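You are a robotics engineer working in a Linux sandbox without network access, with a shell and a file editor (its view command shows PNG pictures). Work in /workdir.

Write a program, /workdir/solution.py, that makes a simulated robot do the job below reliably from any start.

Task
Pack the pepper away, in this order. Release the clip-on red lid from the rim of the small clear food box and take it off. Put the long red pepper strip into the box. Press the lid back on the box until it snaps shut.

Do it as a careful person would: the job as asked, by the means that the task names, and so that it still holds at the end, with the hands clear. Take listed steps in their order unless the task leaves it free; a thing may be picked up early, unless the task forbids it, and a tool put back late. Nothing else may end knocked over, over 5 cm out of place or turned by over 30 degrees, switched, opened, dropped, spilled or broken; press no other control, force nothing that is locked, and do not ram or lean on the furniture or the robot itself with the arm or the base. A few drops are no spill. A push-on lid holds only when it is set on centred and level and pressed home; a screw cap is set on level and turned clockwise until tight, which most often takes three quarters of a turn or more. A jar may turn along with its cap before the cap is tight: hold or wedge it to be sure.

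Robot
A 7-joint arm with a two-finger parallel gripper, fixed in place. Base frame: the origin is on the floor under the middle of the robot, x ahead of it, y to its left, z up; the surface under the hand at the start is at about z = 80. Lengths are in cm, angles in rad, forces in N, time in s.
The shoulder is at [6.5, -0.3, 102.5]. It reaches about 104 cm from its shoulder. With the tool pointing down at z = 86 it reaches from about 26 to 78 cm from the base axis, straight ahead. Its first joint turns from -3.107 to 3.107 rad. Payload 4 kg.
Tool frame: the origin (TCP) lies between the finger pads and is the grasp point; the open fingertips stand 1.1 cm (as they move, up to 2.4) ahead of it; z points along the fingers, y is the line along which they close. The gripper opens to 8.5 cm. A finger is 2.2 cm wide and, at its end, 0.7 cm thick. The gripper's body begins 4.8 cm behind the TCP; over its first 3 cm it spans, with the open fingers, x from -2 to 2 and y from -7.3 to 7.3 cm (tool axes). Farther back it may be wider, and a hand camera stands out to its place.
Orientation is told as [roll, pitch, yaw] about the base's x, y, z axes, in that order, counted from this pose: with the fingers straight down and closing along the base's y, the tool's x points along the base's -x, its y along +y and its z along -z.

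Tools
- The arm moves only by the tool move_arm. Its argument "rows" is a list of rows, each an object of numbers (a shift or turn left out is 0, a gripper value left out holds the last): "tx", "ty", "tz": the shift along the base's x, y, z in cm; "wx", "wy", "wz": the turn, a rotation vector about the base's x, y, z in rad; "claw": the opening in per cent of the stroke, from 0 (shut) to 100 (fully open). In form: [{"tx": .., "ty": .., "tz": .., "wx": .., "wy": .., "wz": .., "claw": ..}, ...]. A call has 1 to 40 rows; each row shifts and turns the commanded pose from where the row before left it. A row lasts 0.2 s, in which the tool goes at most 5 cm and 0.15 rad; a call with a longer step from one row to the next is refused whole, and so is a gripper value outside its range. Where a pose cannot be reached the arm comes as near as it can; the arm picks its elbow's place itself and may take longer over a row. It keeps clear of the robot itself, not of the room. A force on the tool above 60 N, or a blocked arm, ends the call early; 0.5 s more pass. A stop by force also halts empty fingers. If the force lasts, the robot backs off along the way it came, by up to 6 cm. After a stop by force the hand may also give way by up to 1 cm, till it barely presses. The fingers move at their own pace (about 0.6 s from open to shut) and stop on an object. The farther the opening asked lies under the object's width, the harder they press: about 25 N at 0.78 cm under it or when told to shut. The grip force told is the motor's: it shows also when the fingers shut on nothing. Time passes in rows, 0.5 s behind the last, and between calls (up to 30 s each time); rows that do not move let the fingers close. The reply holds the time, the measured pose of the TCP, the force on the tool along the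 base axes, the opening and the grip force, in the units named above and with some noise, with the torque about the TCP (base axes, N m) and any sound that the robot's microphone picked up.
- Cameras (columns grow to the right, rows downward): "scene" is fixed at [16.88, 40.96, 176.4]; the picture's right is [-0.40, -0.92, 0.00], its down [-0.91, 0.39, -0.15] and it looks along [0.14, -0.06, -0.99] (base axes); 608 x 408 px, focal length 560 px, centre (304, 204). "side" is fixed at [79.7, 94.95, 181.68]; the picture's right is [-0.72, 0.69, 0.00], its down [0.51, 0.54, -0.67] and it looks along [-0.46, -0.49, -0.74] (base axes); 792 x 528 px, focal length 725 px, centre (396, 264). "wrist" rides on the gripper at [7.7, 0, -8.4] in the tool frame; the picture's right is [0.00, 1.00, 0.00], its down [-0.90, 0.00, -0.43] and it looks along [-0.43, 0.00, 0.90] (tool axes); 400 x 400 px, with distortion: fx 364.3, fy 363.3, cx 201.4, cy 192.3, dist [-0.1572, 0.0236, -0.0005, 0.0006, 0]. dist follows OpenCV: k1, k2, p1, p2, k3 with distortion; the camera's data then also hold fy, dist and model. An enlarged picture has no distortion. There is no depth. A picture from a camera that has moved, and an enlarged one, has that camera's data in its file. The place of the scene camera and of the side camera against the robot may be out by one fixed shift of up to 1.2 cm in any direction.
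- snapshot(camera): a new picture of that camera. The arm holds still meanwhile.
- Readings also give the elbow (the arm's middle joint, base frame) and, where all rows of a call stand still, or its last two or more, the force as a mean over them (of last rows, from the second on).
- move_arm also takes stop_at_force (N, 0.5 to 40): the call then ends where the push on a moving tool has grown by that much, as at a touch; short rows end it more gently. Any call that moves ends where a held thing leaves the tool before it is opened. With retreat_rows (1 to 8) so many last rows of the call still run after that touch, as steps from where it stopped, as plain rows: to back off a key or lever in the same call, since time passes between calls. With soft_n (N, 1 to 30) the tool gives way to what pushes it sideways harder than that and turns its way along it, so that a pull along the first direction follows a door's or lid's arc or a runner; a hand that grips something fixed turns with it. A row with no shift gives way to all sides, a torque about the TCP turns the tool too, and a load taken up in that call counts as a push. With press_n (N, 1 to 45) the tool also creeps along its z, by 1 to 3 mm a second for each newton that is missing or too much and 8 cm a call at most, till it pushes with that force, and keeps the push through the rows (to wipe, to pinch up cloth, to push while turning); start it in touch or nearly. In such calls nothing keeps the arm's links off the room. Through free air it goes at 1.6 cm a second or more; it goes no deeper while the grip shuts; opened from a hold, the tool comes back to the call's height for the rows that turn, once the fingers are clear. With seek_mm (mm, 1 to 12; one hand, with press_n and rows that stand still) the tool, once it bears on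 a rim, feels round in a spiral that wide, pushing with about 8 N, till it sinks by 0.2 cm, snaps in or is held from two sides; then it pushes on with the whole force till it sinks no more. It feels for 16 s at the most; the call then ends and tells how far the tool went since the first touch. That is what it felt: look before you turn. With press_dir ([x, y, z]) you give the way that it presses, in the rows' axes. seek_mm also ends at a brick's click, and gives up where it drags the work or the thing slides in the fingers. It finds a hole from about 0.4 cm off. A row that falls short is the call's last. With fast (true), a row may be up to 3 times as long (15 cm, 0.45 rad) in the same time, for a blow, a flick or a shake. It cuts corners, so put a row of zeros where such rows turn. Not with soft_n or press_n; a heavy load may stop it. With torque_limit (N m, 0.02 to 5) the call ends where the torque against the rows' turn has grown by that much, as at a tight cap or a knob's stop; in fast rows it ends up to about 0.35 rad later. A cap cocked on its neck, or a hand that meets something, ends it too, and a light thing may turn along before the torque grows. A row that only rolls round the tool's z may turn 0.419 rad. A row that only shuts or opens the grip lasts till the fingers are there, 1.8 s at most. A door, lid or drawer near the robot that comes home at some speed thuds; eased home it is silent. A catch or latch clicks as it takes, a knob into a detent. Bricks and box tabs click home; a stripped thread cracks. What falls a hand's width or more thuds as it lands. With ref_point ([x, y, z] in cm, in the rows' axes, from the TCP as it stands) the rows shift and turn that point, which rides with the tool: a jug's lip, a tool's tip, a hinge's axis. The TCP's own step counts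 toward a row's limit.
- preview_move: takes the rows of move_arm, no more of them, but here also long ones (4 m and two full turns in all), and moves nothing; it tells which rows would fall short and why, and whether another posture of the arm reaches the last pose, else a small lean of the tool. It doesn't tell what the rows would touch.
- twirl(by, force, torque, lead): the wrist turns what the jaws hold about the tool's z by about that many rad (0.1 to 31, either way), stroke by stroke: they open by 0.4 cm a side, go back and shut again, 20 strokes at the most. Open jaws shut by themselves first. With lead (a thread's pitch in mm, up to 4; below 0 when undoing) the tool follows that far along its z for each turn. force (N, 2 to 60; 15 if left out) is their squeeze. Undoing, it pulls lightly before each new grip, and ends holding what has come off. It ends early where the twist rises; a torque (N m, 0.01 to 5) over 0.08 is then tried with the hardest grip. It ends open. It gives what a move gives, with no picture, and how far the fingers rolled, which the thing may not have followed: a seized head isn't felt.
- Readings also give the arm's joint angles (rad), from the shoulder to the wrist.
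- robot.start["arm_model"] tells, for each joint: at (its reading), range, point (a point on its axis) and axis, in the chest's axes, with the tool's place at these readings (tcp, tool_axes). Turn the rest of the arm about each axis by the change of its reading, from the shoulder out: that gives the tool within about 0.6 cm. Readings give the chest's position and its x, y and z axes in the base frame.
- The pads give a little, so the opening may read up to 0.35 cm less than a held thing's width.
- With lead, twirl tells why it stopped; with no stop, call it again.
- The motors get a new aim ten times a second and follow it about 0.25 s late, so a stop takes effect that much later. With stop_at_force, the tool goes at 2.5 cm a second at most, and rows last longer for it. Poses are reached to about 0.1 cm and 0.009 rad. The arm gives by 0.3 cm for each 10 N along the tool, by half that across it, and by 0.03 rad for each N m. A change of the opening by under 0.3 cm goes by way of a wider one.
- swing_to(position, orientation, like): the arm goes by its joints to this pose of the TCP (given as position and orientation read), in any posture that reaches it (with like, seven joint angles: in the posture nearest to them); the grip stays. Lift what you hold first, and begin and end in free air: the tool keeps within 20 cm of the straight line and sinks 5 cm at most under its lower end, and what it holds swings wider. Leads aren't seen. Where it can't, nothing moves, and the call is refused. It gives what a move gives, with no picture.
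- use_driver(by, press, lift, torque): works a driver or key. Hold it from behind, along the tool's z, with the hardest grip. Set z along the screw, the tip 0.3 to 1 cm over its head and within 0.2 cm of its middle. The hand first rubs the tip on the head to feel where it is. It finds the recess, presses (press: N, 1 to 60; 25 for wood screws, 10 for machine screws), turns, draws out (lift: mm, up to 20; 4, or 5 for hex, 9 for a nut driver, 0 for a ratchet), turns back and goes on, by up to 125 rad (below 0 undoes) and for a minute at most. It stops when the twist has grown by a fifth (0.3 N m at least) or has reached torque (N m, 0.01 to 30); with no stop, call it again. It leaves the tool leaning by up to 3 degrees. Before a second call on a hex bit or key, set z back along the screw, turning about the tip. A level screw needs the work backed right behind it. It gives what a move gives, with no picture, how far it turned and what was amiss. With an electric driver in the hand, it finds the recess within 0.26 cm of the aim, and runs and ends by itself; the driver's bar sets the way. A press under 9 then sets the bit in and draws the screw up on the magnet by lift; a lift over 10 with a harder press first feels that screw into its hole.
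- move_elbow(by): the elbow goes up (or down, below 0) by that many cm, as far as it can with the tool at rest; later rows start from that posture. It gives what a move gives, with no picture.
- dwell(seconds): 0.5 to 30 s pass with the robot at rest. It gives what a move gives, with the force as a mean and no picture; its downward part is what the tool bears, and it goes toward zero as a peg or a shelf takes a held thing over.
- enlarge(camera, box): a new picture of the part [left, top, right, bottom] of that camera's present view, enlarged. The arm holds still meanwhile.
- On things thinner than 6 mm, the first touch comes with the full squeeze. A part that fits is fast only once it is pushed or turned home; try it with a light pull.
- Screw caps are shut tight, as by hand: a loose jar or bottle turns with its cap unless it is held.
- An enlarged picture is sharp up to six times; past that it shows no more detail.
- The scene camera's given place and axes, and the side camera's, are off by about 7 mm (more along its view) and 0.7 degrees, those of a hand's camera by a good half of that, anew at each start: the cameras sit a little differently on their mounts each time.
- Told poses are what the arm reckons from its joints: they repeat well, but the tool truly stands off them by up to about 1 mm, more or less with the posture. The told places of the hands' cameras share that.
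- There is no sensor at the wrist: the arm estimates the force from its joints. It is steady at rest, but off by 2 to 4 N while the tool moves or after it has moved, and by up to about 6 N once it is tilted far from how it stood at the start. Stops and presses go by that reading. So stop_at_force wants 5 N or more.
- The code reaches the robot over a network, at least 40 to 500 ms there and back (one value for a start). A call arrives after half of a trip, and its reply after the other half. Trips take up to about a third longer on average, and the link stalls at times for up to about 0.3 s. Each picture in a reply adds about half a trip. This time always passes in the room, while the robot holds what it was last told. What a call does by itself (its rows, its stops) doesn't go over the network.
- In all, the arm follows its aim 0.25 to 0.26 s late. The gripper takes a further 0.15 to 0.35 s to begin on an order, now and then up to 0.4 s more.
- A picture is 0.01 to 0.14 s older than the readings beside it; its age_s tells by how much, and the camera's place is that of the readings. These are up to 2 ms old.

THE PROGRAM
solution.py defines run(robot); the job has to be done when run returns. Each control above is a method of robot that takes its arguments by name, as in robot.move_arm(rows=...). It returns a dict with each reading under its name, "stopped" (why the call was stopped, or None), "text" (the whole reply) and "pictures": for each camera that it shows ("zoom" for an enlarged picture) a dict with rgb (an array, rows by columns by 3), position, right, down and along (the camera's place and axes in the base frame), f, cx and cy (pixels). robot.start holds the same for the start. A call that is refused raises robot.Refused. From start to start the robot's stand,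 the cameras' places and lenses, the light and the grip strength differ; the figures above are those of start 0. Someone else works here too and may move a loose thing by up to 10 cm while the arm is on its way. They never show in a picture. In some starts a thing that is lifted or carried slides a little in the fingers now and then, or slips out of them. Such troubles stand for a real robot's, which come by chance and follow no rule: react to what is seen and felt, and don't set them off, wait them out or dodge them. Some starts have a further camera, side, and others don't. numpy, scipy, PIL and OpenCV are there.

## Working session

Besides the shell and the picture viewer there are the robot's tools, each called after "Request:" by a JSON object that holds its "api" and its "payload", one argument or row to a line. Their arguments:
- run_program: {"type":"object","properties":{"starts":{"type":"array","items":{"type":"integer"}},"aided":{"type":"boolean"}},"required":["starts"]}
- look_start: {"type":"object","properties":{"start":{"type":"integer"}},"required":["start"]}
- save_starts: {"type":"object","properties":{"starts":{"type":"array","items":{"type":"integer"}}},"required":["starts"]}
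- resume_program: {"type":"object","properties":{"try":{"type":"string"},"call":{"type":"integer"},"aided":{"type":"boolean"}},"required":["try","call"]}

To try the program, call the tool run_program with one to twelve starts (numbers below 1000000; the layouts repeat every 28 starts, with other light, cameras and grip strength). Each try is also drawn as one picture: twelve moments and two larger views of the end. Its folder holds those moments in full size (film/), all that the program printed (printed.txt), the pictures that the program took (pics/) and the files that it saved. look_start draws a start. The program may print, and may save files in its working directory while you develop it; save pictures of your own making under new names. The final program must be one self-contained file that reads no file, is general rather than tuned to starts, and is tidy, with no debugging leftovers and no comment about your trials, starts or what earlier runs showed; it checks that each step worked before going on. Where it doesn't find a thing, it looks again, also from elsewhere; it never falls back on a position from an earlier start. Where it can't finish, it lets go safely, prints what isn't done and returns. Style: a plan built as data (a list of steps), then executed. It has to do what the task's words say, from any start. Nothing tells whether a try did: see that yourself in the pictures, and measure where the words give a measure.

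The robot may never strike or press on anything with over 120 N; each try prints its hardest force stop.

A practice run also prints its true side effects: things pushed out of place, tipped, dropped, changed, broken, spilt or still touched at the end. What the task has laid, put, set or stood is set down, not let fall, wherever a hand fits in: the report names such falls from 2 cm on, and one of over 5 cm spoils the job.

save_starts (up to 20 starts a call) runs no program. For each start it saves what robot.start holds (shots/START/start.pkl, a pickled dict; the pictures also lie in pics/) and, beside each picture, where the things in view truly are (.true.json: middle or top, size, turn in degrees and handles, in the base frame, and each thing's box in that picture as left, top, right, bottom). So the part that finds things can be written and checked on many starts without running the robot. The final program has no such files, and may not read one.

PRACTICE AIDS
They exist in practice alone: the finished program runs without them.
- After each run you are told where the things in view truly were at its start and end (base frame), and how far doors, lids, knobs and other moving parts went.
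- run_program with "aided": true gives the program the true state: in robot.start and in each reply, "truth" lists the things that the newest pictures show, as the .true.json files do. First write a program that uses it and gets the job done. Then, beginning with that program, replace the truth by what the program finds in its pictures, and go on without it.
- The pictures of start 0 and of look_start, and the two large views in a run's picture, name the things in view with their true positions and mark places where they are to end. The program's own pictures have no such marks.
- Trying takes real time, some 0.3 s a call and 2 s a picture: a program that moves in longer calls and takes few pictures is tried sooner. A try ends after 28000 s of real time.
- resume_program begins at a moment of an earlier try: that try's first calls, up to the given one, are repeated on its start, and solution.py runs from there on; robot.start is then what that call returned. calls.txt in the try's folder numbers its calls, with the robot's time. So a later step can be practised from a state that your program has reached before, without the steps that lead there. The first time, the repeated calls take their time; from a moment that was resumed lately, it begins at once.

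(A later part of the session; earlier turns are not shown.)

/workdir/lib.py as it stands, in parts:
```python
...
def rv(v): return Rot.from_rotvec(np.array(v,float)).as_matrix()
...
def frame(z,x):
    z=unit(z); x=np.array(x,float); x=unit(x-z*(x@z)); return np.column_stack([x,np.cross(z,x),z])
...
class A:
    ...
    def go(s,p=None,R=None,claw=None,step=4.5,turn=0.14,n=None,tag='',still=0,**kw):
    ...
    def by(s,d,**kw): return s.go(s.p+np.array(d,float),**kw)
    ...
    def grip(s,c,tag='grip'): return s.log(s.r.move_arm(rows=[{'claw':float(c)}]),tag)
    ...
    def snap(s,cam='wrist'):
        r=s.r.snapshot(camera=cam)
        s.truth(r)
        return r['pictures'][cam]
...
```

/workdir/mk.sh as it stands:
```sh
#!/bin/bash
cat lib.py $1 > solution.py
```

View /workdir/v/a.png

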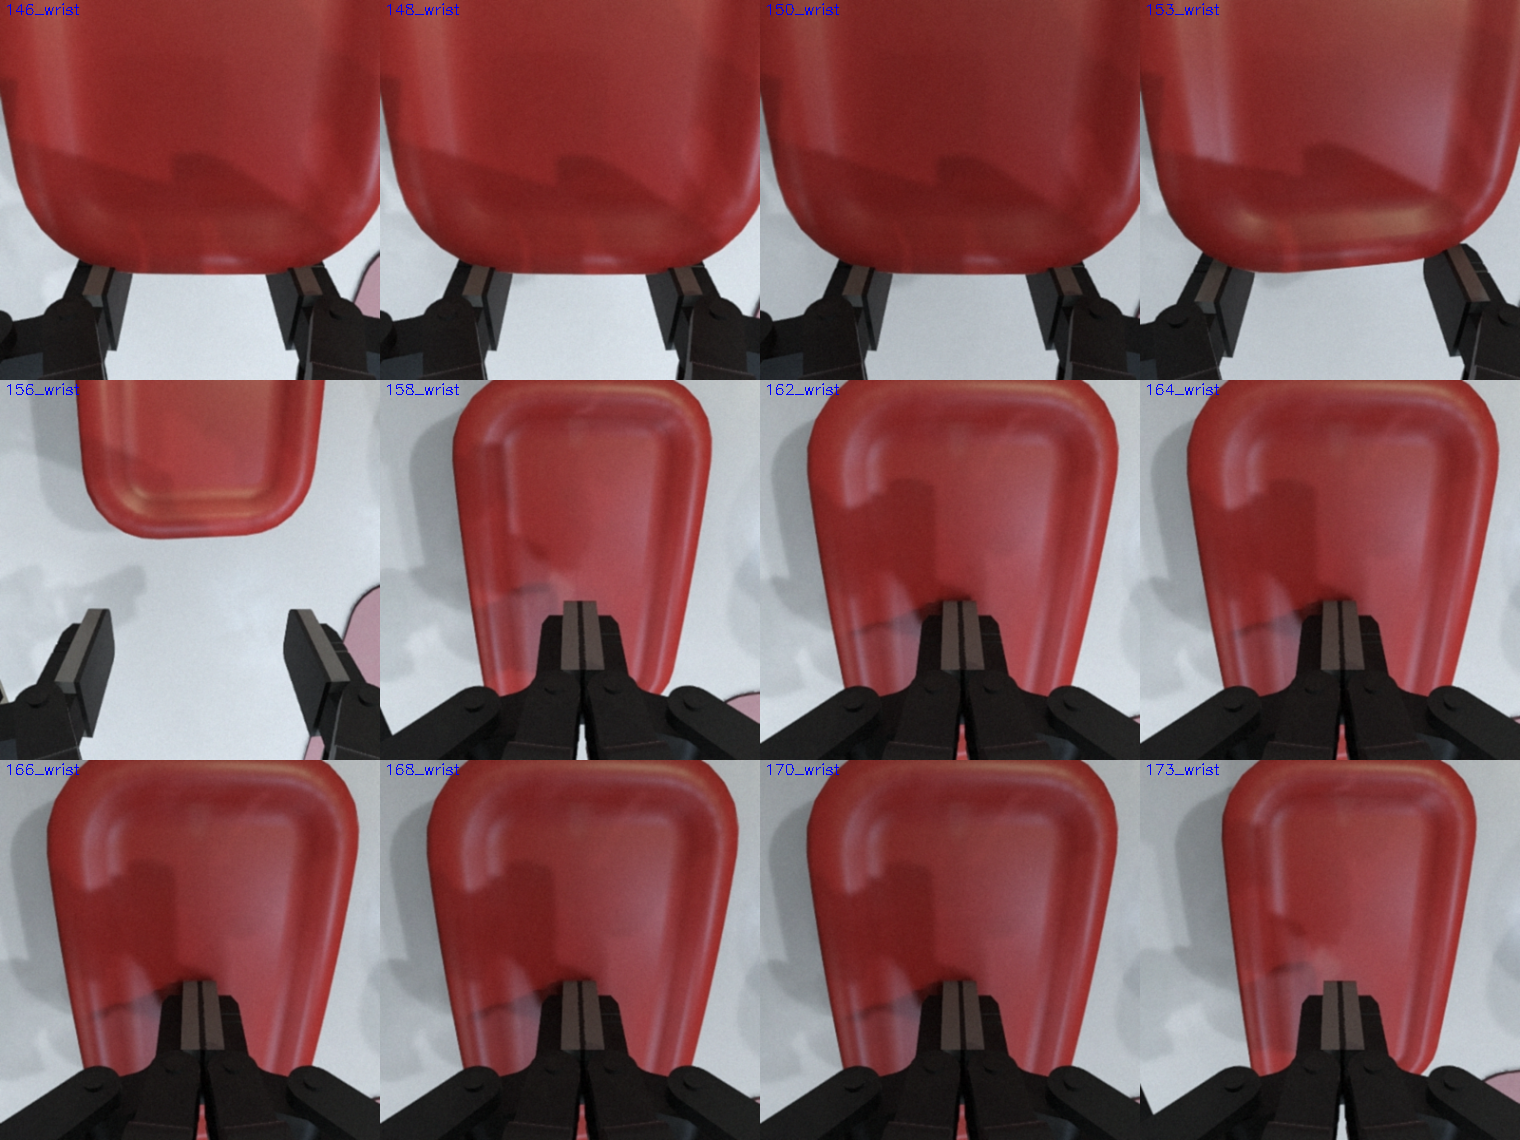

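View /workdir/runs/021_start3/film.png

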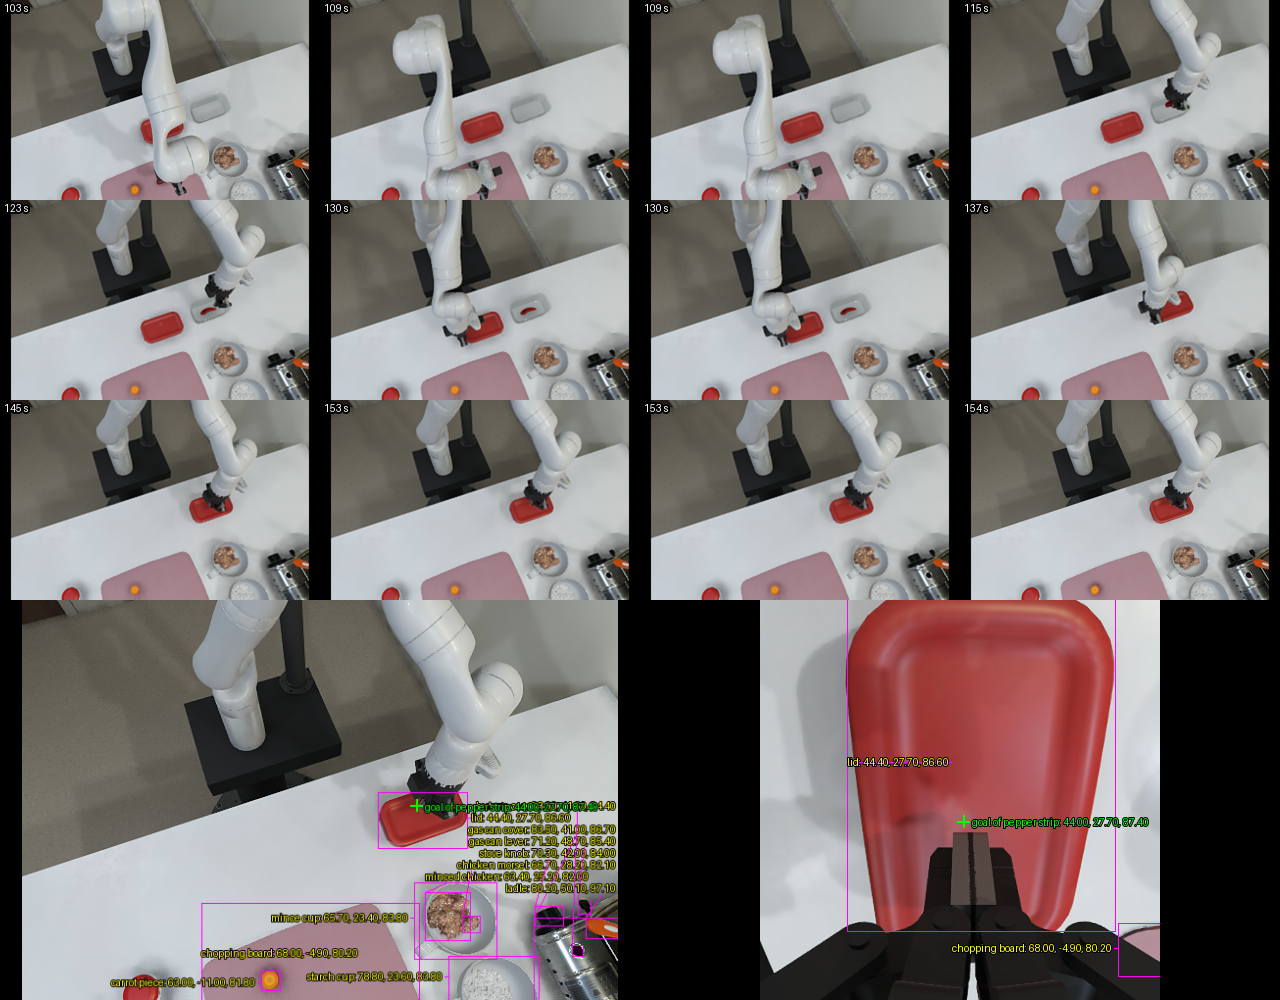

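```bash
cd /workdir && cat runs/021_start3/calls.txt | tail -28 | head -8; cat > e15.py <<'EOF'
def run(robot):
    a=A(robot)
    R=frame([0,0,-1],[0,1,0])
    for dx in (-0.05,-0.1,-0.15,-0.2,-0.25,-0.3,-0.35,-0.4):
        print('DX',dx)
        a.go([43.96+dx,18.45,87.7],R,step=0.5)
        r=a.go([43.96+dx,18.45,86.9],R,step=0.1,stop_at_force=5); a.snap()
        a.by([0,0,0.8],step=0.5)
EOF
./mk.sh e15.py
```

```text
114 132.2 s move_arm
115 132.2 s snapshot
116 134.5 s move_arm
117 134.6 s snapshot
118 135.6 s move_arm
119 135.7 s snapshot
120 137.2 s move_arm
121 137.3 s snapshot
```

Request:
{"api": "resume_program", "payload": {
  "try": "021_start3",
  "call": 119,
  "aided": true
}}

```text
start 3: the program ran to its end; ended at 167 s after 32 calls; force stops 0; side effects: food box/cap is still touched; picture: runs/022_start3/film.png
truly, at the start (base frame, cm): food box middle [44.0, 27.0, 83.0], turned -90.0 degrees; pepper strip middle [63.1, 1.0, 81.2], turned -90.0 degrees; kitchen timer dial middle [57.5, -32.5, 84.8], turned to 0.0 degrees (shut 0.0, open 355.0); carrot piece middle [63.0, -11.0, 81.8], turned -90.0 degrees; kitchen timer middle [57.5, -32.5, 81.7], turned -80.0 degrees; chopping board middle [68.0, -4.9, 80.2], turned -90.0 degrees
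truly, at the end (base frame, cm): food box middle [43.9, 27.6, 83.0], turned -90.0 degrees; pepper strip middle [43.6, 27.8, 81.2], turned -90.0 degrees; lid middle [43.6, 27.6, 87.7], turned -90.0 degrees; utensil drawer middle [46.3, 11.6, 70.2], slid to 0.0 (shut 0.0, open 33.0); minced chicken middle [63.4, 25.2, 82.0]; mince cup middle [65.7, 23.4, 83.8], turned -72.0 degrees; chicken morsel middle [66.7, 28.2, 82.1]; chopping board middle [68.0, -4.9, 80.2], turned -90.0 degrees; carrot piece middle [63.0, -11.0, 81.8], turned -90.0 degrees; stove knob middle [70.3, 42.0, 84.0], turned to 0.0 degrees (shut 0.0, open 170.0); starch cup middle [78.8, 23.6, 83.8], turned -99.0 degrees; gas can lever middle [71.2, 48.7, 85.4], slid to 0.0 (shut 0.0, open 2.4)
truly, parts that move: kitchen timer dial turns from 0 (shut) to 355 (open) degrees: 0 at the start, 0 to 0 on the way, 0 at the end; utensil drawer slides from 0 (shut) to 330 (open) mm: 0 at the start, 0 to 0 on the way, 0 at the end; linen drawer slides from 0 (shut) to 330 (open) mm: 0 at the start, 0 to 0 on the way, 0 at the end; stove knob turns from 0 (shut) to 170 (open) degrees: 0 at the start, 0 to 0 on the way, 0 at the end; gas can lever slides from 0 (shut) to 24 (open) mm: 0 at the start, 0 to 0 on the way, 0 at the end
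, 0.09, 0.06] w 5.02 40.8 STOP stopped in row 8: the force on the tool changed by as much as was asked; the commanded pose now lies on the ro
       food box [43.9, 27.6, 83.0] y-90.0 t0  | lid [43.7, 27.5, 86.9] y-90.0 t0 
 t=151.4 p [43.73, 18.37, 88.15] o [0.004, 0.0, -1.564] F [-0.1, -1.8, -1.1] T [0.31, 0.03, 0.01] w 5.02 40.9 
DX -0.25
 t=152.2 p [43.64, 18.46, 87.63] o [-0.005, 0.002, -1.572] F [0.0, -0.5, -0.6] T [0.26, -0.01, -0.04] w 5.02 40.6 
 t=154.2 p [43.7, 18.44, 87.36] o [-0.003, 0.002, -1.571] F [-0.4, -1.4, 1.7] T [0.22, -0.2, -0.14] w 5.02 40.8 STOP stopped in row 7: the force on the tool changed by as much as was asked; the commanded pose now lies on the ro
       food box [43.9, 27.6, 83.0] y-90.0 t0  | lid [43.7, 27.5, 87.0] y-90.0 t1 
 t=155.4 p [43.69, 18.43, 88.09] o [-0.003, 0.002, -1.572] F [0.9, -0.5, 0.0] T [0.09, 0.15, -0.16] w 5.02 40.2 
DX -0.3
 t=156.2 p [43.54, 18.5, 87.62] o [0.0, -0.002, -1.572] F [-0.2, -1.0, -0.5] T [0.3, -0.34, -0.14] w 5.02 40.7 
 t=158.2 p [43.69, 18.47, 87.34] o [0.004, -0.002, -1.571] F [-1.3, -0.3, 1.9] T [0.09, -0.21, -0.01] w 5.02 40.4 STOP stopped in row 7: the force on the tool changed by as much as was asked; the commanded pose now lies on the ro
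       food box [43.9, 27.6, 83.0] y-90.0 t0  | lid [43.7, 27.6, 86.9] y-90.0 t0 
 t=159.4 p [43.63, 18.47, 88.11] o [0.004, -0.002, -1.573] F [0.1, -0.5, -1.7] T [0.29, 0.0, 0.01] w 5.02 40.6 
DX -0.35
 t=160.2 p [43.47, 18.42, 87.66] o [-0.005, 0.0, -1.571] F [0.9, -1.9, -1.6] T [0.53, 0.24, 0.31] w 5.02 41.3 
 t=162.1 p [43.55, 18.45, 87.34] o [0.0, 0.002, -1.571] F [-0.4, 0.9, 1.5] T [0.16, -0.14, 0.19] w 5.02 40.4 STOP stopped in row 7: the force on the tool changed by as much as was asked; the commanded pose now lies on the ro
       food box [43.9, 27.6, 83.0] y-90.0 t0  | lid [43.5, 27.6, 87.0] y-90.0 t0 
 t=163.2 p [43.53, 18.45, 88.09] o [0.0, 0.002, -1.571] F [-0.8, 0.9, -2.6] T [0.09, -0.17, 0.13] w 5.02 40.5 
DX -0.4
 t=164.0 p [43.53, 18.44, 87.67] o [-0.002, 0.002, -1.571] F [0.3, -0.4, -0.2] T [0.1, 0.04, 0.1] w 5.02 40.9 
 t=166.0 p [43.58, 18.4, 87.35] o [-0.002, 0.0, -1.571] F [-0.6, 1.0, 1.0] T [-0.06, -0.09, 0.18] w 5.02 40.9 STOP stopped in row 7: the force on the tool changed by as much as was asked; the commanded pose now lies on the ro
       food box [43.9, 27.6, 83.0] y-90.0 t0  | lid [43.6, 27.5, 87.0] y-90.0 t0 
 t=167.2 p [43.6, 18.5, 88.09] o [-0.002, 0.0, -1.571] F [0.5, -0.6, -1.7] T [0.27, 0.11, 0.05] w 5.02 40.5
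```

```bash
cd /workdir && head -24 runs/022_start3/printed.txt | cut -c1-140
```

```text
DX -0.05
 t=136.6 p [43.9, 18.44, 87.67] o [0.004, 0.002, -1.571] F [0.5, 0.0, -1.2] T [-0.04, 0.07, 0.18] w 5.02 40.6 
 t=138.6 p [43.95, 18.45, 87.34] o [0.004, 0.002, -1.571] F [-0.2, -0.8, -0.1] T [0.22, -0.1, 0.07] w 5.02 40.6 STOP stopped in row 7: the f
       food box [43.9, 27.6, 83.0] y-90.0 t0  | lid [43.9, 27.6, 86.9] y-90.0 t1 
 t=139.8 p [43.9, 18.42, 88.08] o [0.004, 0.002, -1.571] F [0.2, -1.2, -0.6] T [0.51, 0.05, -0.14] w 5.02 40.8 
DX -0.1
 t=140.6 p [43.84, 18.47, 87.71] o [-0.005, -0.004, -1.571] F [0.6, -2.2, -1.1] T [0.51, 0.09, -0.09] w 5.02 40.8 
 t=142.6 p [43.86, 18.44, 87.35] o [-0.002, -0.002, -1.573] F [0.5, -2.0, 1.1] T [0.51, 0.04, 0.12] w 5.02 40.7 STOP stopped in row 7: the f
       food box [43.9, 27.6, 83.0] y-90.0 t0  | lid [43.9, 27.6, 86.9] y-90.0 t0 
 t=143.7 p [43.83, 18.41, 88.17] o [-0.002, -0.002, -1.571] F [0.4, 0.3, -1.4] T [0.03, 0.18, -0.04] w 5.02 40.2 
DX -0.15
 t=144.5 p [43.82, 18.49, 87.66] o [-0.002, -0.002, -1.573] F [-0.1, -0.6, 0.6] T [0.18, 0.03, 0.04] w 5.02 40.6 
 t=146.1 p [43.82, 18.48, 87.37] o [0.0, 0.0, -1.573] F [-1.0, -0.9, 1.8] T [0.31, -0.15, 0.11] w 5.02 41.2 STOP stopped in row 5: the force
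       food box [43.9, 27.6, 83.0] y-90.0 t0  | lid [43.8, 27.6, 86.9] y-90.0 t0 
 t=147.3 p [43.79, 18.44, 88.16] o [-0.002, -0.002, -1.571] F [-0.3, 0.1, -2.2] T [0.1, -0.22, 0.01] w 5.02 40.9 
DX -0.2
 t=148.1 p [43.7, 18.41, 87.59] o [-0.002, -0.002, -1.564] F [0.7, 0.8, 0.2] T [0.06, 0.0, 0.0] w 5.02 41.0 
 t=150.3 p [43.76, 18.41, 87.34] o [0.004, 0.0, -1.562] F [0.5, -0.5, 0.0] T [0.14, 0.09, 0.06] w 5.02 40.8 STOP stopped in row 8: the force
       food box [43.9, 27.6, 83.0] y-90.0 t0  | lid [43.7, 27.5, 86.9] y-90.0 t0 
 t=151.4 p [43.73, 18.37, 88.15] o [0.004, 0.0, -1.564] F [-0.1, -1.8, -1.1] T [0.31, 0.03, 0.01] w 5.02 40.9 
DX -0.25
 t=152.2 p [43.64, 18.46, 87.63] o [-0.005, 0.002, -1.572] F [0.0, -0.5, -0.6] T [0.26, -0.01, -0.04] w 5.02 40.6 
 t=154.2 p [43.7, 18.44, 87.36] o [-0.003, 0.002, -1.571] F [-0.4, -1.4, 1.7] T [0.22, -0.2, -0.14] w 5.02 40.8 STOP stopped in row 7: the f
       food box [43.9, 27.6, 83.0] y-90.0 t0  | lid [43.7, 27.5, 87.0] y-90.0 t1 
```

```bash
cd /workdir && cat > e16.py <<'EOF'
def run(robot):
    a=A(robot)
    R=frame([0,0,-1],[0,1,0])
    seat=np.array([43.95,18.45,86.62]); P=np.array([43.9+4.5,27.6,86.1])
    def pose(phi,dx,dz):
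        Q=rv([0,phi,0]); return P+Q@(seat-P)+[dx,0,dz],Q@R
    a.by([0,0,2],step=1)
    a.go(*pose(0.25,0.5,2.5)); a.snap()
    a.go(*pose(0.25,0.5,0.15),step=0.25,stop_at_force=5); a.snap()
    a.go(*pose(0.25,-0.3,0.15),step=0.15,stop_at_force=5); a.snap()
    for k in range(1,6):
        a.go(*pose(0.25-0.05*k,-0.3-0.1*k,0.15),n=3,stop_at_force=5); a.snap()
    a.go(*pose(0,-0.8,-0.3),step=0.1,stop_at_force=5); a.snap()
    a.grip(72); a.snap()
    a.by([0,-1.2,0],step=0.5)
    a.by([0,0,6],step=2); a.snap()
    L=a.T['lid']['centre']
    a.go([L[0],L[1],92],R,claw=0); a.snap()
    a.go([L[0],L[1],89.8],R,step=1)
    a.go([L[0],L[1],88],R,step=0.2,stop_at_force=5); a.snap()
    for f in (10,20,30,40):
        a.go(n=1,still=4,press_n=f); a.snap()
    a.by([0,0,5]); a.snap()
EOF
./mk.sh e16.py
```

```text
(no output)
```

Request:
{"api": "resume_program", "payload": {
  "try": "021_start3",
  "call": 119,
  "aided": true
}}

```text
start 3: the program ran to its end; ended at 168 s after 39 calls; force stops 0; side effects: none; picture: runs/023_start3/film.png
truly, at the start (base frame, cm): food box middle [44.0, 27.0, 83.0], turned -90.0 degrees; pepper strip middle [63.1, 1.0, 81.2], turned -90.0 degrees; kitchen timer dial middle [57.5, -32.5, 84.8], turned to 0.0 degrees (shut 0.0, open 355.0); carrot piece middle [63.0, -11.0, 81.8], turned -90.0 degrees; kitchen timer middle [57.5, -32.5, 81.7], turned -80.0 degrees; chopping board middle [68.0, -4.9, 80.2], turned -90.0 degrees
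truly, at the end (base frame, cm): food box middle [43.3, 27.7, 83.0], turned -90.0 degrees; pepper strip middle [43.0, 27.9, 81.2], turned -90.0 degrees; lid middle [43.3, 27.6, 86.1], turned -90.0 degrees; minced chicken middle [63.4, 25.2, 82.0]; mince cup middle [65.7, 23.4, 83.8], turned -72.0 degrees; chicken morsel middle [66.7, 28.2, 82.1]; utensil drawer middle [46.3, 11.6, 70.2], slid to 0.0 (shut 0.0, open 33.0); stove knob middle [70.3, 42.0, 84.0], turned to 0.0 degrees (shut 0.0, open 170.0); gas can lever middle [71.2, 48.7, 85.4], slid to 0.0 (shut 0.0, open 2.4); starch cup middle [78.8, 23.6, 83.8], turned -99.0 degrees; chopping board middle [68.0, -4.9, 80.2], turned -90.0 degrees; gas can cover middle [83.5, 41.0, 86.7], turned to -0.0 degrees (shut 0.0, open 108.0); ladle middle [80.2, 50.1, 97.1], turned -118.0 degrees; carrot piece middle [63.0, -11.0, 81.8], turned -90.0 degrees; butane can middle [83.9, 41.8, 84.4], turned -90.0 degrees
truly, parts that move: kitchen timer dial turns from 0 (shut) to 355 (open) degrees: 0 at the start, 0 to 0 on the way, 0 at the end; utensil drawer slides from 0 (shut) to 330 (open) mm: 0 at the start, 0 to 0 on the way, 0 at the end; linen drawer slides from 0 (shut) to 330 (open) mm: 0 at the start, 0 to 0 on the way, 0 at the end; stove knob turns from 0 (shut) to 170 (open) degrees: 0 at the start, 0 to 0 on the way, 0 at the end; gas can lever slides from 0 (shut) to 24 (open) mm: 0 at the start, 0 to 0 on the way, 0 at the end; gas can cover turns from 0 (shut) to 108 (open) degrees: -0 at the start, -0 to -0 on the way, -0 at the end
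, 83.0] y-90.0 t0  | lid [43.2, 27.6, 86.4] y-90.0 t0 
 t=150.9 p [43.22, 18.42, 86.49] o [0.002, 0.003, -1.569] F [1.9, 0.8, 1.9] T [0.23, 0.18, 0.25] w 5.02 40.4 
       food box [43.2, 27.6, 83.0] y-90.0 t0  | lid [43.2, 27.5, 86.1] y-90.0 t0 
grip t=152.3 p [43.19, 18.43, 86.36] o [0.002, 0.003, -1.569] F [0.7, -0.6, -0.5] T [0.3, -0.02, 0.13] w 6.17 0.1  mean force: [1.24, -0.81, 0.46] heard: snap
       food box [43.2, 27.6, 83.0] y-90.0 t0  | lid [43.2, 27.5, 86.1] y-90.0 t0 
 t=153.6 p [43.21, 17.21, 86.45] o [0.002, 0.003, -1.569] F [-0.2, 0.4, -0.7] T [-0.01, -0.06, -0.16] w 6.17 0.0 
 t=154.8 p [43.16, 17.22, 92.36] o [0.002, 0.004, -1.567] F [0.7, -0.6, 0.6] T [0.28, 0.0, 0.08] w 6.17 0.0 
       food box [43.2, 27.6, 83.0] y-90.0 t0  | lid [43.2, 27.5, 86.1] y-90.0 t0 
 t=156.7 p [43.25, 27.47, 92.04] o [0.002, 0.0, -1.573] F [0.2, -1.6, 0.4] T [0.62, -0.3, -0.07] w 0.0 29.4 
       food box [43.2, 27.6, 83.0] y-90.0 t0  | lid [43.2, 27.5, 86.1] y-90.0 t0 
 t=158.0 p [43.28, 27.48, 89.88] o [0.002, 0.0, -1.573] F [-0.8, -0.4, 0.5] T [0.18, -0.07, 0.09] w 0.0 28.7 
 t=160.1 p [43.33, 27.52, 88.98] o [0.002, 0.0, -1.573] F [-0.5, -1.0, -0.4] T [0.38, -0.04, 0.17] w 0.0 31.5 STOP stopped in row 7: the force on the tool changed by as much as was asked; the commanded pose now lies on the ro
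       food box [43.2, 27.6, 83.0] y-90.0 t0  | lid [43.2, 27.5, 86.1] y-90.0 t0 
 t=161.8 p [43.33, 27.52, 88.96] o [0.005, 0.003, -1.572] F [-2.1, -0.8, 9.8] T [0.25, -0.07, 0.16] w 0.0 31.1  mean force: [-2.0, -1.34, 8.79]
       food box [43.2, 27.6, 83.0] y-90.0 t0  | lid [43.2, 27.6, 86.1] y-90.0 t0 
 t=163.6 p [43.34, 27.53, 88.94] o [0.009, 0.005, -1.573] F [-2.5, -3.6, 19.5] T [0.33, -0.04, 0.17] w 0.0 31.2  mean force: [-2.46, -3.57, 18.64]
       food box [43.2, 27.6, 83.0] y-90.0 t0  | lid [43.2, 27.6, 86.0] y-90.0 t0 
 t=165.3 p [43.36, 27.56, 88.9] o [0.01, 0.005, -1.573] F [-5.6, -4.7, 29.9] T [0.14, -0.04, 0.16] w 0.0 30.8  mean force: [-5.34, -5.16, 28.56]
       food box [43.3, 27.6, 83.0] y-90.0 t0  | lid [43.3, 27.6, 86.0] y-90.0 t0 
 t=167.1 p [43.4, 27.6, 88.89] o [0.012, 0.007, -1.572] F [-8.0, -6.0, 39.8] T [0.11, 0.01, 0.2] w 0.0 30.9  mean force: [-7.79, -5.99, 38.55]
       food box [43.3, 27.7, 83.0] y-90.0 t0  | lid [43.3, 27.6, 86.0] y-90.0 t0 
 t=168.2 p [43.2, 27.54, 91.7] o [0.004, 0.002, -1.573] F [1.3, 0.2, -1.2] T [0.07, 0.26, -0.09] w 0.0 29.9 
       food box [43.3, 27.7, 83.0] y-90.0 t0  | lid [43.3, 27.6, 86.1] y-90.0 t0
```

```bash
cd /workdir && cat $(ls -d runs/* | tail -1)/printed.txt | cut -c1-190
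```

```text
 t=136.8 p [43.99, 18.47, 89.63] o [-0.003, 0.005, -1.571] F [1.3, 0.9, -1.1] T [-0.18, 0.21, 0.19] w 5.02 41.1 
 t=137.8 p [44.69, 18.42, 90.23] o [-0.248, 0.0, -1.571] F [-1.0, 1.6, 0.0] T [-0.29, -0.05, 0.14] w 5.02 40.6 
       food box [43.9, 27.6, 83.0] y-90.0 t0  | lid [44.6, 27.5, 89.8] y-90.0 t14 
 t=140.5 p [44.7, 18.44, 87.85] o [-0.248, -0.002, -1.571] F [0.0, -0.2, 0.4] T [0.23, 0.05, -0.04] w 5.02 40.8 
       food box [43.9, 27.6, 83.0] y-90.0 t0  | lid [44.6, 27.6, 87.4] y-90.0 t14 
 t=142.5 p [43.97, 18.48, 87.88] o [-0.248, 0.0, -1.571] F [1.0, -0.5, 0.8] T [0.31, -0.02, 0.06] w 5.02 40.7 
       food box [43.6, 27.6, 83.0] y-90.0 t0  | lid [43.9, 27.6, 87.4] y-90.0 t14 
 t=143.8 p [43.81, 18.41, 87.7] o [-0.199, 0.002, -1.571] F [0.3, 1.0, -0.5] T [-0.07, 0.13, 0.09] w 5.02 41.1 
       food box [43.5, 27.6, 83.0] y-90.0 t0  | lid [43.7, 27.5, 87.3] y-90.0 t11 
 t=145.2 p [43.61, 18.44, 87.51] o [-0.152, 0.0, -1.572] F [-0.2, -0.3, -0.3] T [0.03, -0.08, 0.12] w 5.02 41.0 
       food box [43.4, 27.6, 83.0] y-90.0 t0  | lid [43.6, 27.5, 87.1] y-90.0 t9 
 t=146.5 p [43.44, 18.42, 87.23] o [-0.103, 0.002, -1.573] F [0.2, 0.5, -0.8] T [0.08, 0.0, 0.06] w 5.02 40.6 
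       food box [43.4, 27.5, 83.0] y-91.0 t0  | lid [43.4, 27.5, 86.8] y-90.0 t6 
 t=147.8 p [43.32, 18.46, 87.07] o [-0.049, 0.002, -1.569] F [-0.3, 1.0, -1.7] T [-0.03, -0.09, 0.11] w 5.02 40.9 
       food box [43.2, 27.5, 83.0] y-90.0 t0  | lid [43.3, 27.6, 86.6] y-90.0 t3 
 t=149.2 p [43.22, 18.45, 86.85] o [0.002, -0.002, -1.569] F [-0.7, -1.1, -1.4] T [0.32, -0.18, 0.07] w 5.02 40.8 
       food box [43.2, 27.6, 83.0] y-90.0 t0  | lid [43.2, 27.6, 86.4] y-90.0 t0 
 t=150.9 p [43.22, 18.42, 86.49] o [0.002, 0.003, -1.569] F [1.9, 0.8, 1.9] T [0.23, 0.18, 0.25] w 5.02 40.4 
       food box [43.2, 27.6, 83.0] y-90.0 t0  | lid [43.2, 27.5, 86.1] y-90.0 t0 
grip t=152.3 p [43.19, 18.43, 86.36] o [0.002, 0.003, -1.569] F [0.7, -0.6, -0.5] T [0.3, -0.02, 0.13] w 6.17 0.1  mean force: [1.24, -0.81, 0.46] heard: snap
       food box [43.2, 27.6, 83.0] y-90.0 t0  | lid [43.2, 27.5, 86.1] y-90.0 t0 
 t=153.6 p [43.21, 17.21, 86.45] o [0.002, 0.003, -1.569] F [-0.2, 0.4, -0.7] T [-0.01, -0.06, -0.16] w 6.17 0.0 
 t=154.8 p [43.16, 17.22, 92.36] o [0.002, 0.004, -1.567] F [0.7, -0.6, 0.6] T [0.28, 0.0, 0.08] w 6.17 0.0 
       food box [43.2, 27.6, 83.0] y-90.0 t0  | lid [43.2, 27.5, 86.1] y-90.0 t0 
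 t=156.7 p [43.25, 27.47, 92.04] o [0.002, 0.0, -1.573] F [0.2, -1.6, 0.4] T [0.62, -0.3, -0.07] w 0.0 29.4 
       food box [43.2, 27.6, 83.0] y-90.0 t0  | lid [43.2, 27.5, 86.1] y-90.0 t0 
 t=158.0 p [43.28, 27.48, 89.88] o [0.002, 0.0, -1.573] F [-0.8, -0.4, 0.5] T [0.18, -0.07, 0.09] w 0.0 28.7 
 t=160.1 p [43.33, 27.52, 88.98] o [0.002, 0.0, -1.573] F [-0.5, -1.0, -0.4] T [0.38, -0.04, 0.17] w 0.0 31.5 STOP stopped in row 7: the force on the tool changed by as much as was asked; th
       food box [43.2, 27.6, 83.0] y-90.0 t0  | lid [43.2, 27.5, 86.1] y-90.0 t0 
 t=161.8 p [43.33, 27.52, 88.96] o [0.005, 0.003, -1.572] F [-2.1, -0.8, 9.8] T [0.25, -0.07, 0.16] w 0.0 31.1  mean force: [-2.0, -1.34, 8.79]
       food box [43.2, 27.6, 83.0] y-90.0 t0  | lid [43.2, 27.6, 86.1] y-90.0 t0 
 t=163.6 p [43.34, 27.53, 88.94] o [0.009, 0.005, -1.573] F [-2.5, -3.6, 19.5] T [0.33, -0.04, 0.17] w 0.0 31.2  mean force: [-2.46, -3.57, 18.64]
       food box [43.2, 27.6, 83.0] y-90.0 t0  | lid [43.2, 27.6, 86.0] y-90.0 t0 
 t=165.3 p [43.36, 27.56, 88.9] o [0.01, 0.005, -1.573] F [-5.6, -4.7, 29.9] T [0.14, -0.04, 0.16] w 0.0 30.8  mean force: [-5.34, -5.16, 28.56]
       food box [43.3, 27.6, 83.0] y-90.0 t0  | lid [43.3, 27.6, 86.0] y-90.0 t0 
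 t=167.1 p [43.4, 27.6, 88.89] o [0.012, 0.007, -1.572] F [-8.0, -6.0, 39.8] T [0.11, 0.01, 0.2] w 0.0 30.9  mean force: [-7.79, -5.99, 38.55]
       food box [43.3, 27.7, 83.0] y-90.0 t0  | lid [43.3, 27.6, 86.0] y-90.0 t0 
 t=168.2 p [43.2, 27.54, 91.7] o [0.004, 0.002, -1.573] F [1.3, 0.2, -1.2] T [0.07, 0.26, -0.09] w 0.0 29.9 
       food box [43.3, 27.7, 83.0] y-90.0 t0  | lid [43.3, 27.6, 86.1] y-90.0 t0 
```

```bash
cd /workdir && grep -n -A4 -B3 "heard" runs/01[0-6]*/printed.txt | cut -c1-230 | head -120
```

```text
runs/014_start3/printed.txt-8-       food box [44.0, 27.2, 83.0] y-91.0 t0  | lid [44.0, 27.2, 85.9] y-91.0 t0 
runs/014_start3/printed.txt-9-swing t=53.5 p [44.0, 20.99, 82.91] o [-0.009, 0.69, -1.574] F [-1.7, -0.2, 4.1] T [-0.03, -0.22, 0.13] w 7.75 40.2 
runs/014_start3/printed.txt-10-       food box [44.0, 27.2, 83.0] y-91.0 t0  | lid [44.0, 27.2, 85.9] y-91.0 t0 
runs/014_start3/printed.txt:11:swing t=55.1 p [43.97, 20.97, 82.99] o [-0.009, 0.609, -1.576] F [-0.3, -1.5, 4.4] T [0.17, -0.03, 0.27] w 7.75 40.0  heard: pop
runs/014_start3/printed.txt-12-       food box [44.0, 27.2, 83.0] y-91.0 t0  | lid [44.0, 27.3, 86.0] y-91.0 t0 
runs/014_start3/printed.txt-13-swing t=56.6 p [44.01, 20.94, 83.06] o [-0.007, 0.537, -1.575] F [-1.5, -1.2, 5.7] T [0.51, -0.06, 0.21] w 7.75 40.7 
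runs/014_start3/printed.txt-14-       food box [44.0, 27.2, 83.0] y-91.0 t0  | lid [44.0, 27.3, 86.3] y-91.0 t2 
runs/014_start3/printed.txt-15-swing t=58.2 p [44.1, 20.89, 83.14] o [-0.005, 0.456, -1.569] F [-1.6, -1.7, 4.9] T [0.65, -0.08, 0.15] w 7.72 39.3 
--
runs/015_start3/printed.txt:1:swing t=57.4 p [44.04, 21.02, 82.7] o [-0.007, 0.899, -1.575] F [-1.3, -1.3, 4.4] T [-0.19, -0.13, -0.03] w 7.75 39.8  heard: snap
runs/015_start3/printed.txt-2-       food box [44.0, 27.2, 83.2] y-91.0 t1  | lid [44.0, 27.1, 86.0] y-90.0 t1 
runs/015_start3/printed.txt-3-grip t=58.8 p [44.03, 21.02, 82.69] o [-0.002, 0.906, -1.569] F [-0.8, -1.9, 1.0] T [0.14, -0.1, 0.06] w 8.51 0.0  mean force: [-0.52, -1.72, 2.13]
runs/015_start3/printed.txt-4-       food box [44.0, 27.1, 83.0] y-90.0 t0  | lid [44.0, 27.2, 85.9] y-90.0 t0 
runs/015_start3/printed.txt-5- t=60.9 p [44.01, 15.03, 83.61] o [-0.002, 0.906, -1.569] F [-0.4, -0.2, 3.5] T [-0.55, 0.1, 0.18] w 8.51 0.0 
--
runs/016_start3/printed.txt:1:grip t=56.4 p [44.02, 20.92, 82.84] o [-0.009, 0.609, -1.576] F [-0.7, 0.1, 1.2] T [-0.07, -0.1, 0.19] w 8.51 0.1  mean force: [-0.5, -0.59, 2.8] heard: snap
runs/016_start3/printed.txt-2-       food box [44.0, 27.2, 83.0] y-91.0 t0  | lid [44.0, 27.3, 85.9] y-91.0 t0 
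runs/016_start3/printed.txt-3- t=58.2 p [44.02, 19.96, 82.86] o [-0.007, 0.609, -1.576] F [0.4, -1.0, 1.4] T [0.16, 0.19, 0.2] w 8.51 0.0 
runs/016_start3/printed.txt-4-       food box [44.0, 27.2, 83.0] y-91.0 t0  | lid [44.0, 27.3, 85.9] y-91.0 t0 
runs/016_start3/printed.txt-5- t=60.1 p [44.0, 14.99, 83.9] o [-0.007, 0.609, -1.576] F [0.0, 0.7, 0.8] T [0.01, -0.03, 0.09] w 8.51 0.0 
```

```bash
cd /workdir && tail -40 runs/023_start3/calls.txt | tr '\n' ';'; grep -n "lid" runs/017_start3/printed.txt | head; grep -n lid runs/018_start3/printed.txt | head -8
cat > e17.py <<'EOF'
def run(robot):
    a=A(robot)
    R=frame([0,0,-1],[0,1,0])
    a.grip(72); a.snap(); print(a.T['lid'])
    a.by([0,-1.2,0],step=0.5)
    a.by([0,0,6],step=2); a.snap()
    L=a.T['lid']['centre']
    a.go([L[0],L[1],92],R,claw=0); a.snap()
    a.go([L[0],L[1],89.8],R,step=1)
    for z in np.arange(89.4,88.3,-0.1):
        a.go([L[0],L[1],z],R,n=1,still=2); a.snap()
    a.by([0,0,5]); a.snap(); print(a.T['lid'])
EOF
./mk.sh e17.py
```

```text
119 135.7 s snapshot;120 136.8 s move_arm;121 137.8 s move_arm;122 137.9 s snapshot;123 140.5 s move_arm;124 140.6 s snapshot;125 142.5 s move_arm;126 142.6 s snapshot;127 143.8 s move_arm;128 143.9 s snapshot;129 145.2 s move_arm;130 145.2 s snapshot;131 146.5 s move_arm;132 146.6 s snapshot;133 147.8 s move_arm;134 147.9 s snapshot;135 149.2 s move_arm;136 149.3 s snapshot;137 150.9 s move_arm;138 151.0 s snapshot;139 152.3 s move_arm;140 152.4 s snapshot;141 153.6 s move_arm;142 154.8 s move_arm;143 154.9 s snapshot;144 156.7 s move_arm;145 156.8 s snapshot;146 158.0 s move_arm;147 160.1 s move_arm;148 160.2 s snapshot;149 161.8 s move_arm;150 161.9 s snapshot;151 163.6 s move_arm;152 163.7 s snapshot;153 165.3 s move_arm;154 165.4 s snapshot;155 167.1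 s move_arm;156 167.2 s snapshot;157 168.2 s move_arm;158 168.3 s snapshot;2:       food box [44.1, 27.4, 83.0] y-91.0 t0  | lid [44.1, 27.4, 86.1] y-90.0 t0 
4:       food box [44.1, 27.4, 83.0] y-91.0 t0  | lid [44.1, 27.4, 86.1] y-90.0 t0 
6:       food box [44.1, 27.4, 83.0] y-91.0 t0  | lid [44.1, 27.4, 86.1] y-90.0 t0 
10:       food box [44.1, 27.4, 83.0] y-91.0 t0  | lid [44.1, 27.4, 86.1] y-90.0 t0 
13:       food box [43.9, 27.6, 83.0] y-90.0 t0  | lid [43.9, 27.6, 86.1] y-90.0 t0 
15:       food box [43.9, 27.6, 83.0] y-90.0 t0  | lid [43.9, 27.5, 87.5] y-90.0 t0 
17:       food box [43.9, 27.6, 83.0] y-90.0 t0  | lid [43.9, 27.6, 89.0] y-90.0 t0 
19:       food box [43.9, 27.6, 83.0] y-90.0 t0  | lid [43.9, 27.5, 90.5] y-90.0 t0 
1:       food box [43.9, 27.6, 83.0] y-90.0 t0  | lid [43.9, 27.5, 90.5] y-90.0 t0 
5:       food box [43.9, 27.6, 83.0] y-90.0 t0  | lid [44.0, 6.6, 82.0] y-90.0 t0 
9:       food box [43.9, 27.6, 83.0] y-90.0 t0  | lid [44.0, 6.6, 81.8] y-90.0 t0 
11:       food box [43.9, 27.6, 83.0] y-90.0 t0  | lid [44.0, 6.6, 81.8] y-90.0 t0 
13:       food box [43.9, 27.6, 83.0] y-90.0 t0  | lid [44.0, 6.6, 81.8] y-90.0 t0 
15:       food box [43.9, 27.6, 83.0] y-90.0 t0  | lid [44.0, 6.6, 81.8] y-90.0 t0 
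17:       food box [43.9, 27.6, 83.0] y-90.0 t0  | lid [44.0, 6.6, 81.8] y-90.0 t0 
18:       food box [43.9, 27.6, 83.0] y-90.0 t0  | lid [44.0, 6.6, 81.8] y-90.0 t0 
```

Request:
{"api": "resume_program", "payload": {
  "try": "023_start3",
  "call": 136,
  "aided": true
}}

```text
start 3: the program ran to its end; ended at 174 s after 34 calls; force stops 0; side effects: none; picture: runs/024_start3/film.png
truly, at the start (base frame, cm): food box middle [44.0, 27.0, 83.0], turned -90.0 degrees; pepper strip middle [63.1, 1.0, 81.2], turned -90.0 degrees; kitchen timer dial middle [57.5, -32.5, 84.8], turned to 0.0 degrees (shut 0.0, open 355.0); carrot piece middle [63.0, -11.0, 81.8], turned -90.0 degrees; kitchen timer middle [57.5, -32.5, 81.7], turned -80.0 degrees; chopping board middle [68.0, -4.9, 80.2], turned -90.0 degrees
truly, at the end (base frame, cm): food box middle [43.2, 27.5, 83.0], turned -90.0 degrees; pepper strip middle [42.9, 27.8, 81.2], turned -90.0 degrees; lid middle [43.2, 27.5, 86.1], turned -90.0 degrees; minced chicken middle [63.4, 25.2, 82.0]; mince cup middle [65.7, 23.4, 83.8], turned -72.0 degrees; chicken morsel middle [66.7, 28.2, 82.1]; utensil drawer middle [46.3, 11.6, 70.2], slid to 0.0 (shut 0.0, open 33.0); stove knob middle [70.3, 42.0, 84.0], turned to 0.0 degrees (shut 0.0, open 170.0); gas can lever middle [71.2, 48.7, 85.4], slid to 0.0 (shut 0.0, open 2.4); starch cup middle [78.8, 23.6, 83.8], turned -99.0 degrees; gas can cover middle [83.5, 41.0, 86.7], turned to -0.0 degrees (shut 0.0, open 108.0); chopping board middle [68.0, -4.9, 80.2], turned -90.0 degrees; ladle middle [80.2, 50.1, 97.1], turned -118.0 degrees; carrot piece middle [63.0, -11.0, 81.8], turned -90.0 degrees; butane can middle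 [83.9, 41.8, 84.4], turned -90.0 degrees
truly, parts that move: kitchen timer dial turns from 0 (shut) to 355 (open) degrees: 0 at the start, 0 to 0 on the way, 0 at the end; utensil drawer slides from 0 (shut) to 330 (open) mm: 0 at the start, 0 to 0 on the way, 0 at the end; linen drawer slides from 0 (shut) to 330 (open) mm: 0 at the start, 0 to 0 on the way, 0 at the end; stove knob turns from 0 (shut) to 170 (open) degrees: 0 at the start, 0 to 0 on the way, 0 at the end; gas can lever slides from 0 (shut) to 24 (open) mm: 0 at the start, 0 to 0 on the way, 0 at the end; gas can cover turns from 0 (shut) to 108 (open) degrees: -0 at the start, -0 to -0 on the way, -0 at the end
37, -0.26, 0.09] w 0.0 28.9  mean force: [-1.53, -0.92, -0.57]
       food box [43.2, 27.6, 83.0] y-90.0 t0  | lid [43.2, 27.6, 86.1] y-90.0 t0 
 t=161.5 p [43.19, 27.63, 89.09] o [-0.002, 0.003, -1.572] F [-1.2, -0.2, -0.4] T [0.19, -0.23, 0.17] w 0.0 29.4  mean force: [-1.05, -0.39, -0.43]
       food box [43.2, 27.6, 83.0] y-90.0 t0  | lid [43.2, 27.6, 86.1] y-90.0 t0 
 t=162.8 p [43.19, 27.64, 89.0] o [-0.002, 0.003, -1.572] F [0.1, -0.7, 1.4] T [0.36, -0.12, 0.1] w 0.0 29.2  mean force: [0.0, -0.25, 1.17]
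       food box [43.2, 27.6, 83.0] y-90.0 t0  | lid [43.2, 27.6, 86.1] y-90.0 t0 
 t=164.1 p [43.21, 27.65, 88.97] o [0.0, 0.003, -1.572] F [-0.3, -0.3, 2.6] T [0.26, -0.25, 0.06] w 0.0 31.0  mean force: [-0.27, -0.31, 2.42]
       food box [43.2, 27.6, 83.0] y-90.0 t0  | lid [43.2, 27.6, 86.1] y-90.0 t0 
 t=165.7 p [43.18, 27.61, 88.96] o [0.0, 0.005, -1.572] F [-0.1, 1.2, 4.3] T [0.15, -0.14, 0.08] w 0.0 30.4  mean force: [-0.01, 1.01, 4.26]
       food box [43.2, 27.6, 83.0] y-90.0 t0  | lid [43.2, 27.6, 86.0] y-90.0 t0 
 t=167.0 p [43.19, 27.62, 88.95] o [0.0, 0.003, -1.572] F [-1.0, -0.3, 6.7] T [0.19, -0.12, 0.08] w 0.0 30.3  mean force: [-1.12, -0.17, 6.46]
       food box [43.2, 27.6, 83.0] y-90.0 t0  | lid [43.2, 27.6, 86.0] y-90.0 t0 
 t=168.3 p [43.2, 27.63, 88.95] o [0.0, 0.003, -1.572] F [-0.5, 0.1, 6.5] T [0.17, -0.08, 0.1] w 0.0 30.8  mean force: [-0.78, 0.0, 6.46]
       food box [43.2, 27.6, 83.0] y-90.0 t0  | lid [43.2, 27.6, 86.0] y-90.0 t0 
 t=169.7 p [43.21, 27.63, 88.92] o [0.001, 0.005, -1.573] F [-0.9, 0.3, 8.1] T [0.29, -0.18, 0.12] w 0.0 30.8  mean force: [-0.86, 0.04, 7.97]
       food box [43.2, 27.6, 83.0] y-90.0 t0  | lid [43.2, 27.6, 86.0] y-90.0 t0 
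 t=171.0 p [43.24, 27.65, 88.91] o [0.0, 0.005, -1.573] F [-1.9, -0.9, 10.6] T [0.17, -0.26, 0.12] w 0.0 31.0  mean force: [-2.29, -1.07, 10.25]
       food box [43.2, 27.6, 83.0] y-90.0 t0  | lid [43.2, 27.6, 86.0] y-90.0 t0 
 t=172.4 p [43.24, 27.66, 88.91] o [0.003, 0.005, -1.573] F [0.1, -0.7, 11.3] T [0.23, -0.13, 0.08] w 0.0 31.6  mean force: [-0.14, -0.56, 11.27]
       food box [43.2, 27.6, 83.0] y-90.0 t0  | lid [43.2, 27.6, 86.0] y-90.0 t0 
 t=173.5 p [43.19, 27.55, 93.3] o [0.0, 0.003, -1.573] F [-0.7, -1.1, -1.5] T [0.23, -0.17, 0.03] w 0.0 28.7  heard: snap
       food box [43.2, 27.5, 83.0] y-90.0 t0  | lid [43.2, 27.5, 86.1] y-90.0 t0 
{'name': 'lid', 'centre': [43.2, 27.5, 86.1], 'size': [17.0, 9.8, 1.7], 'yaw': -90.0, 'tilt': 0, 'foot_top_z': [85.2, 86.9]}
```

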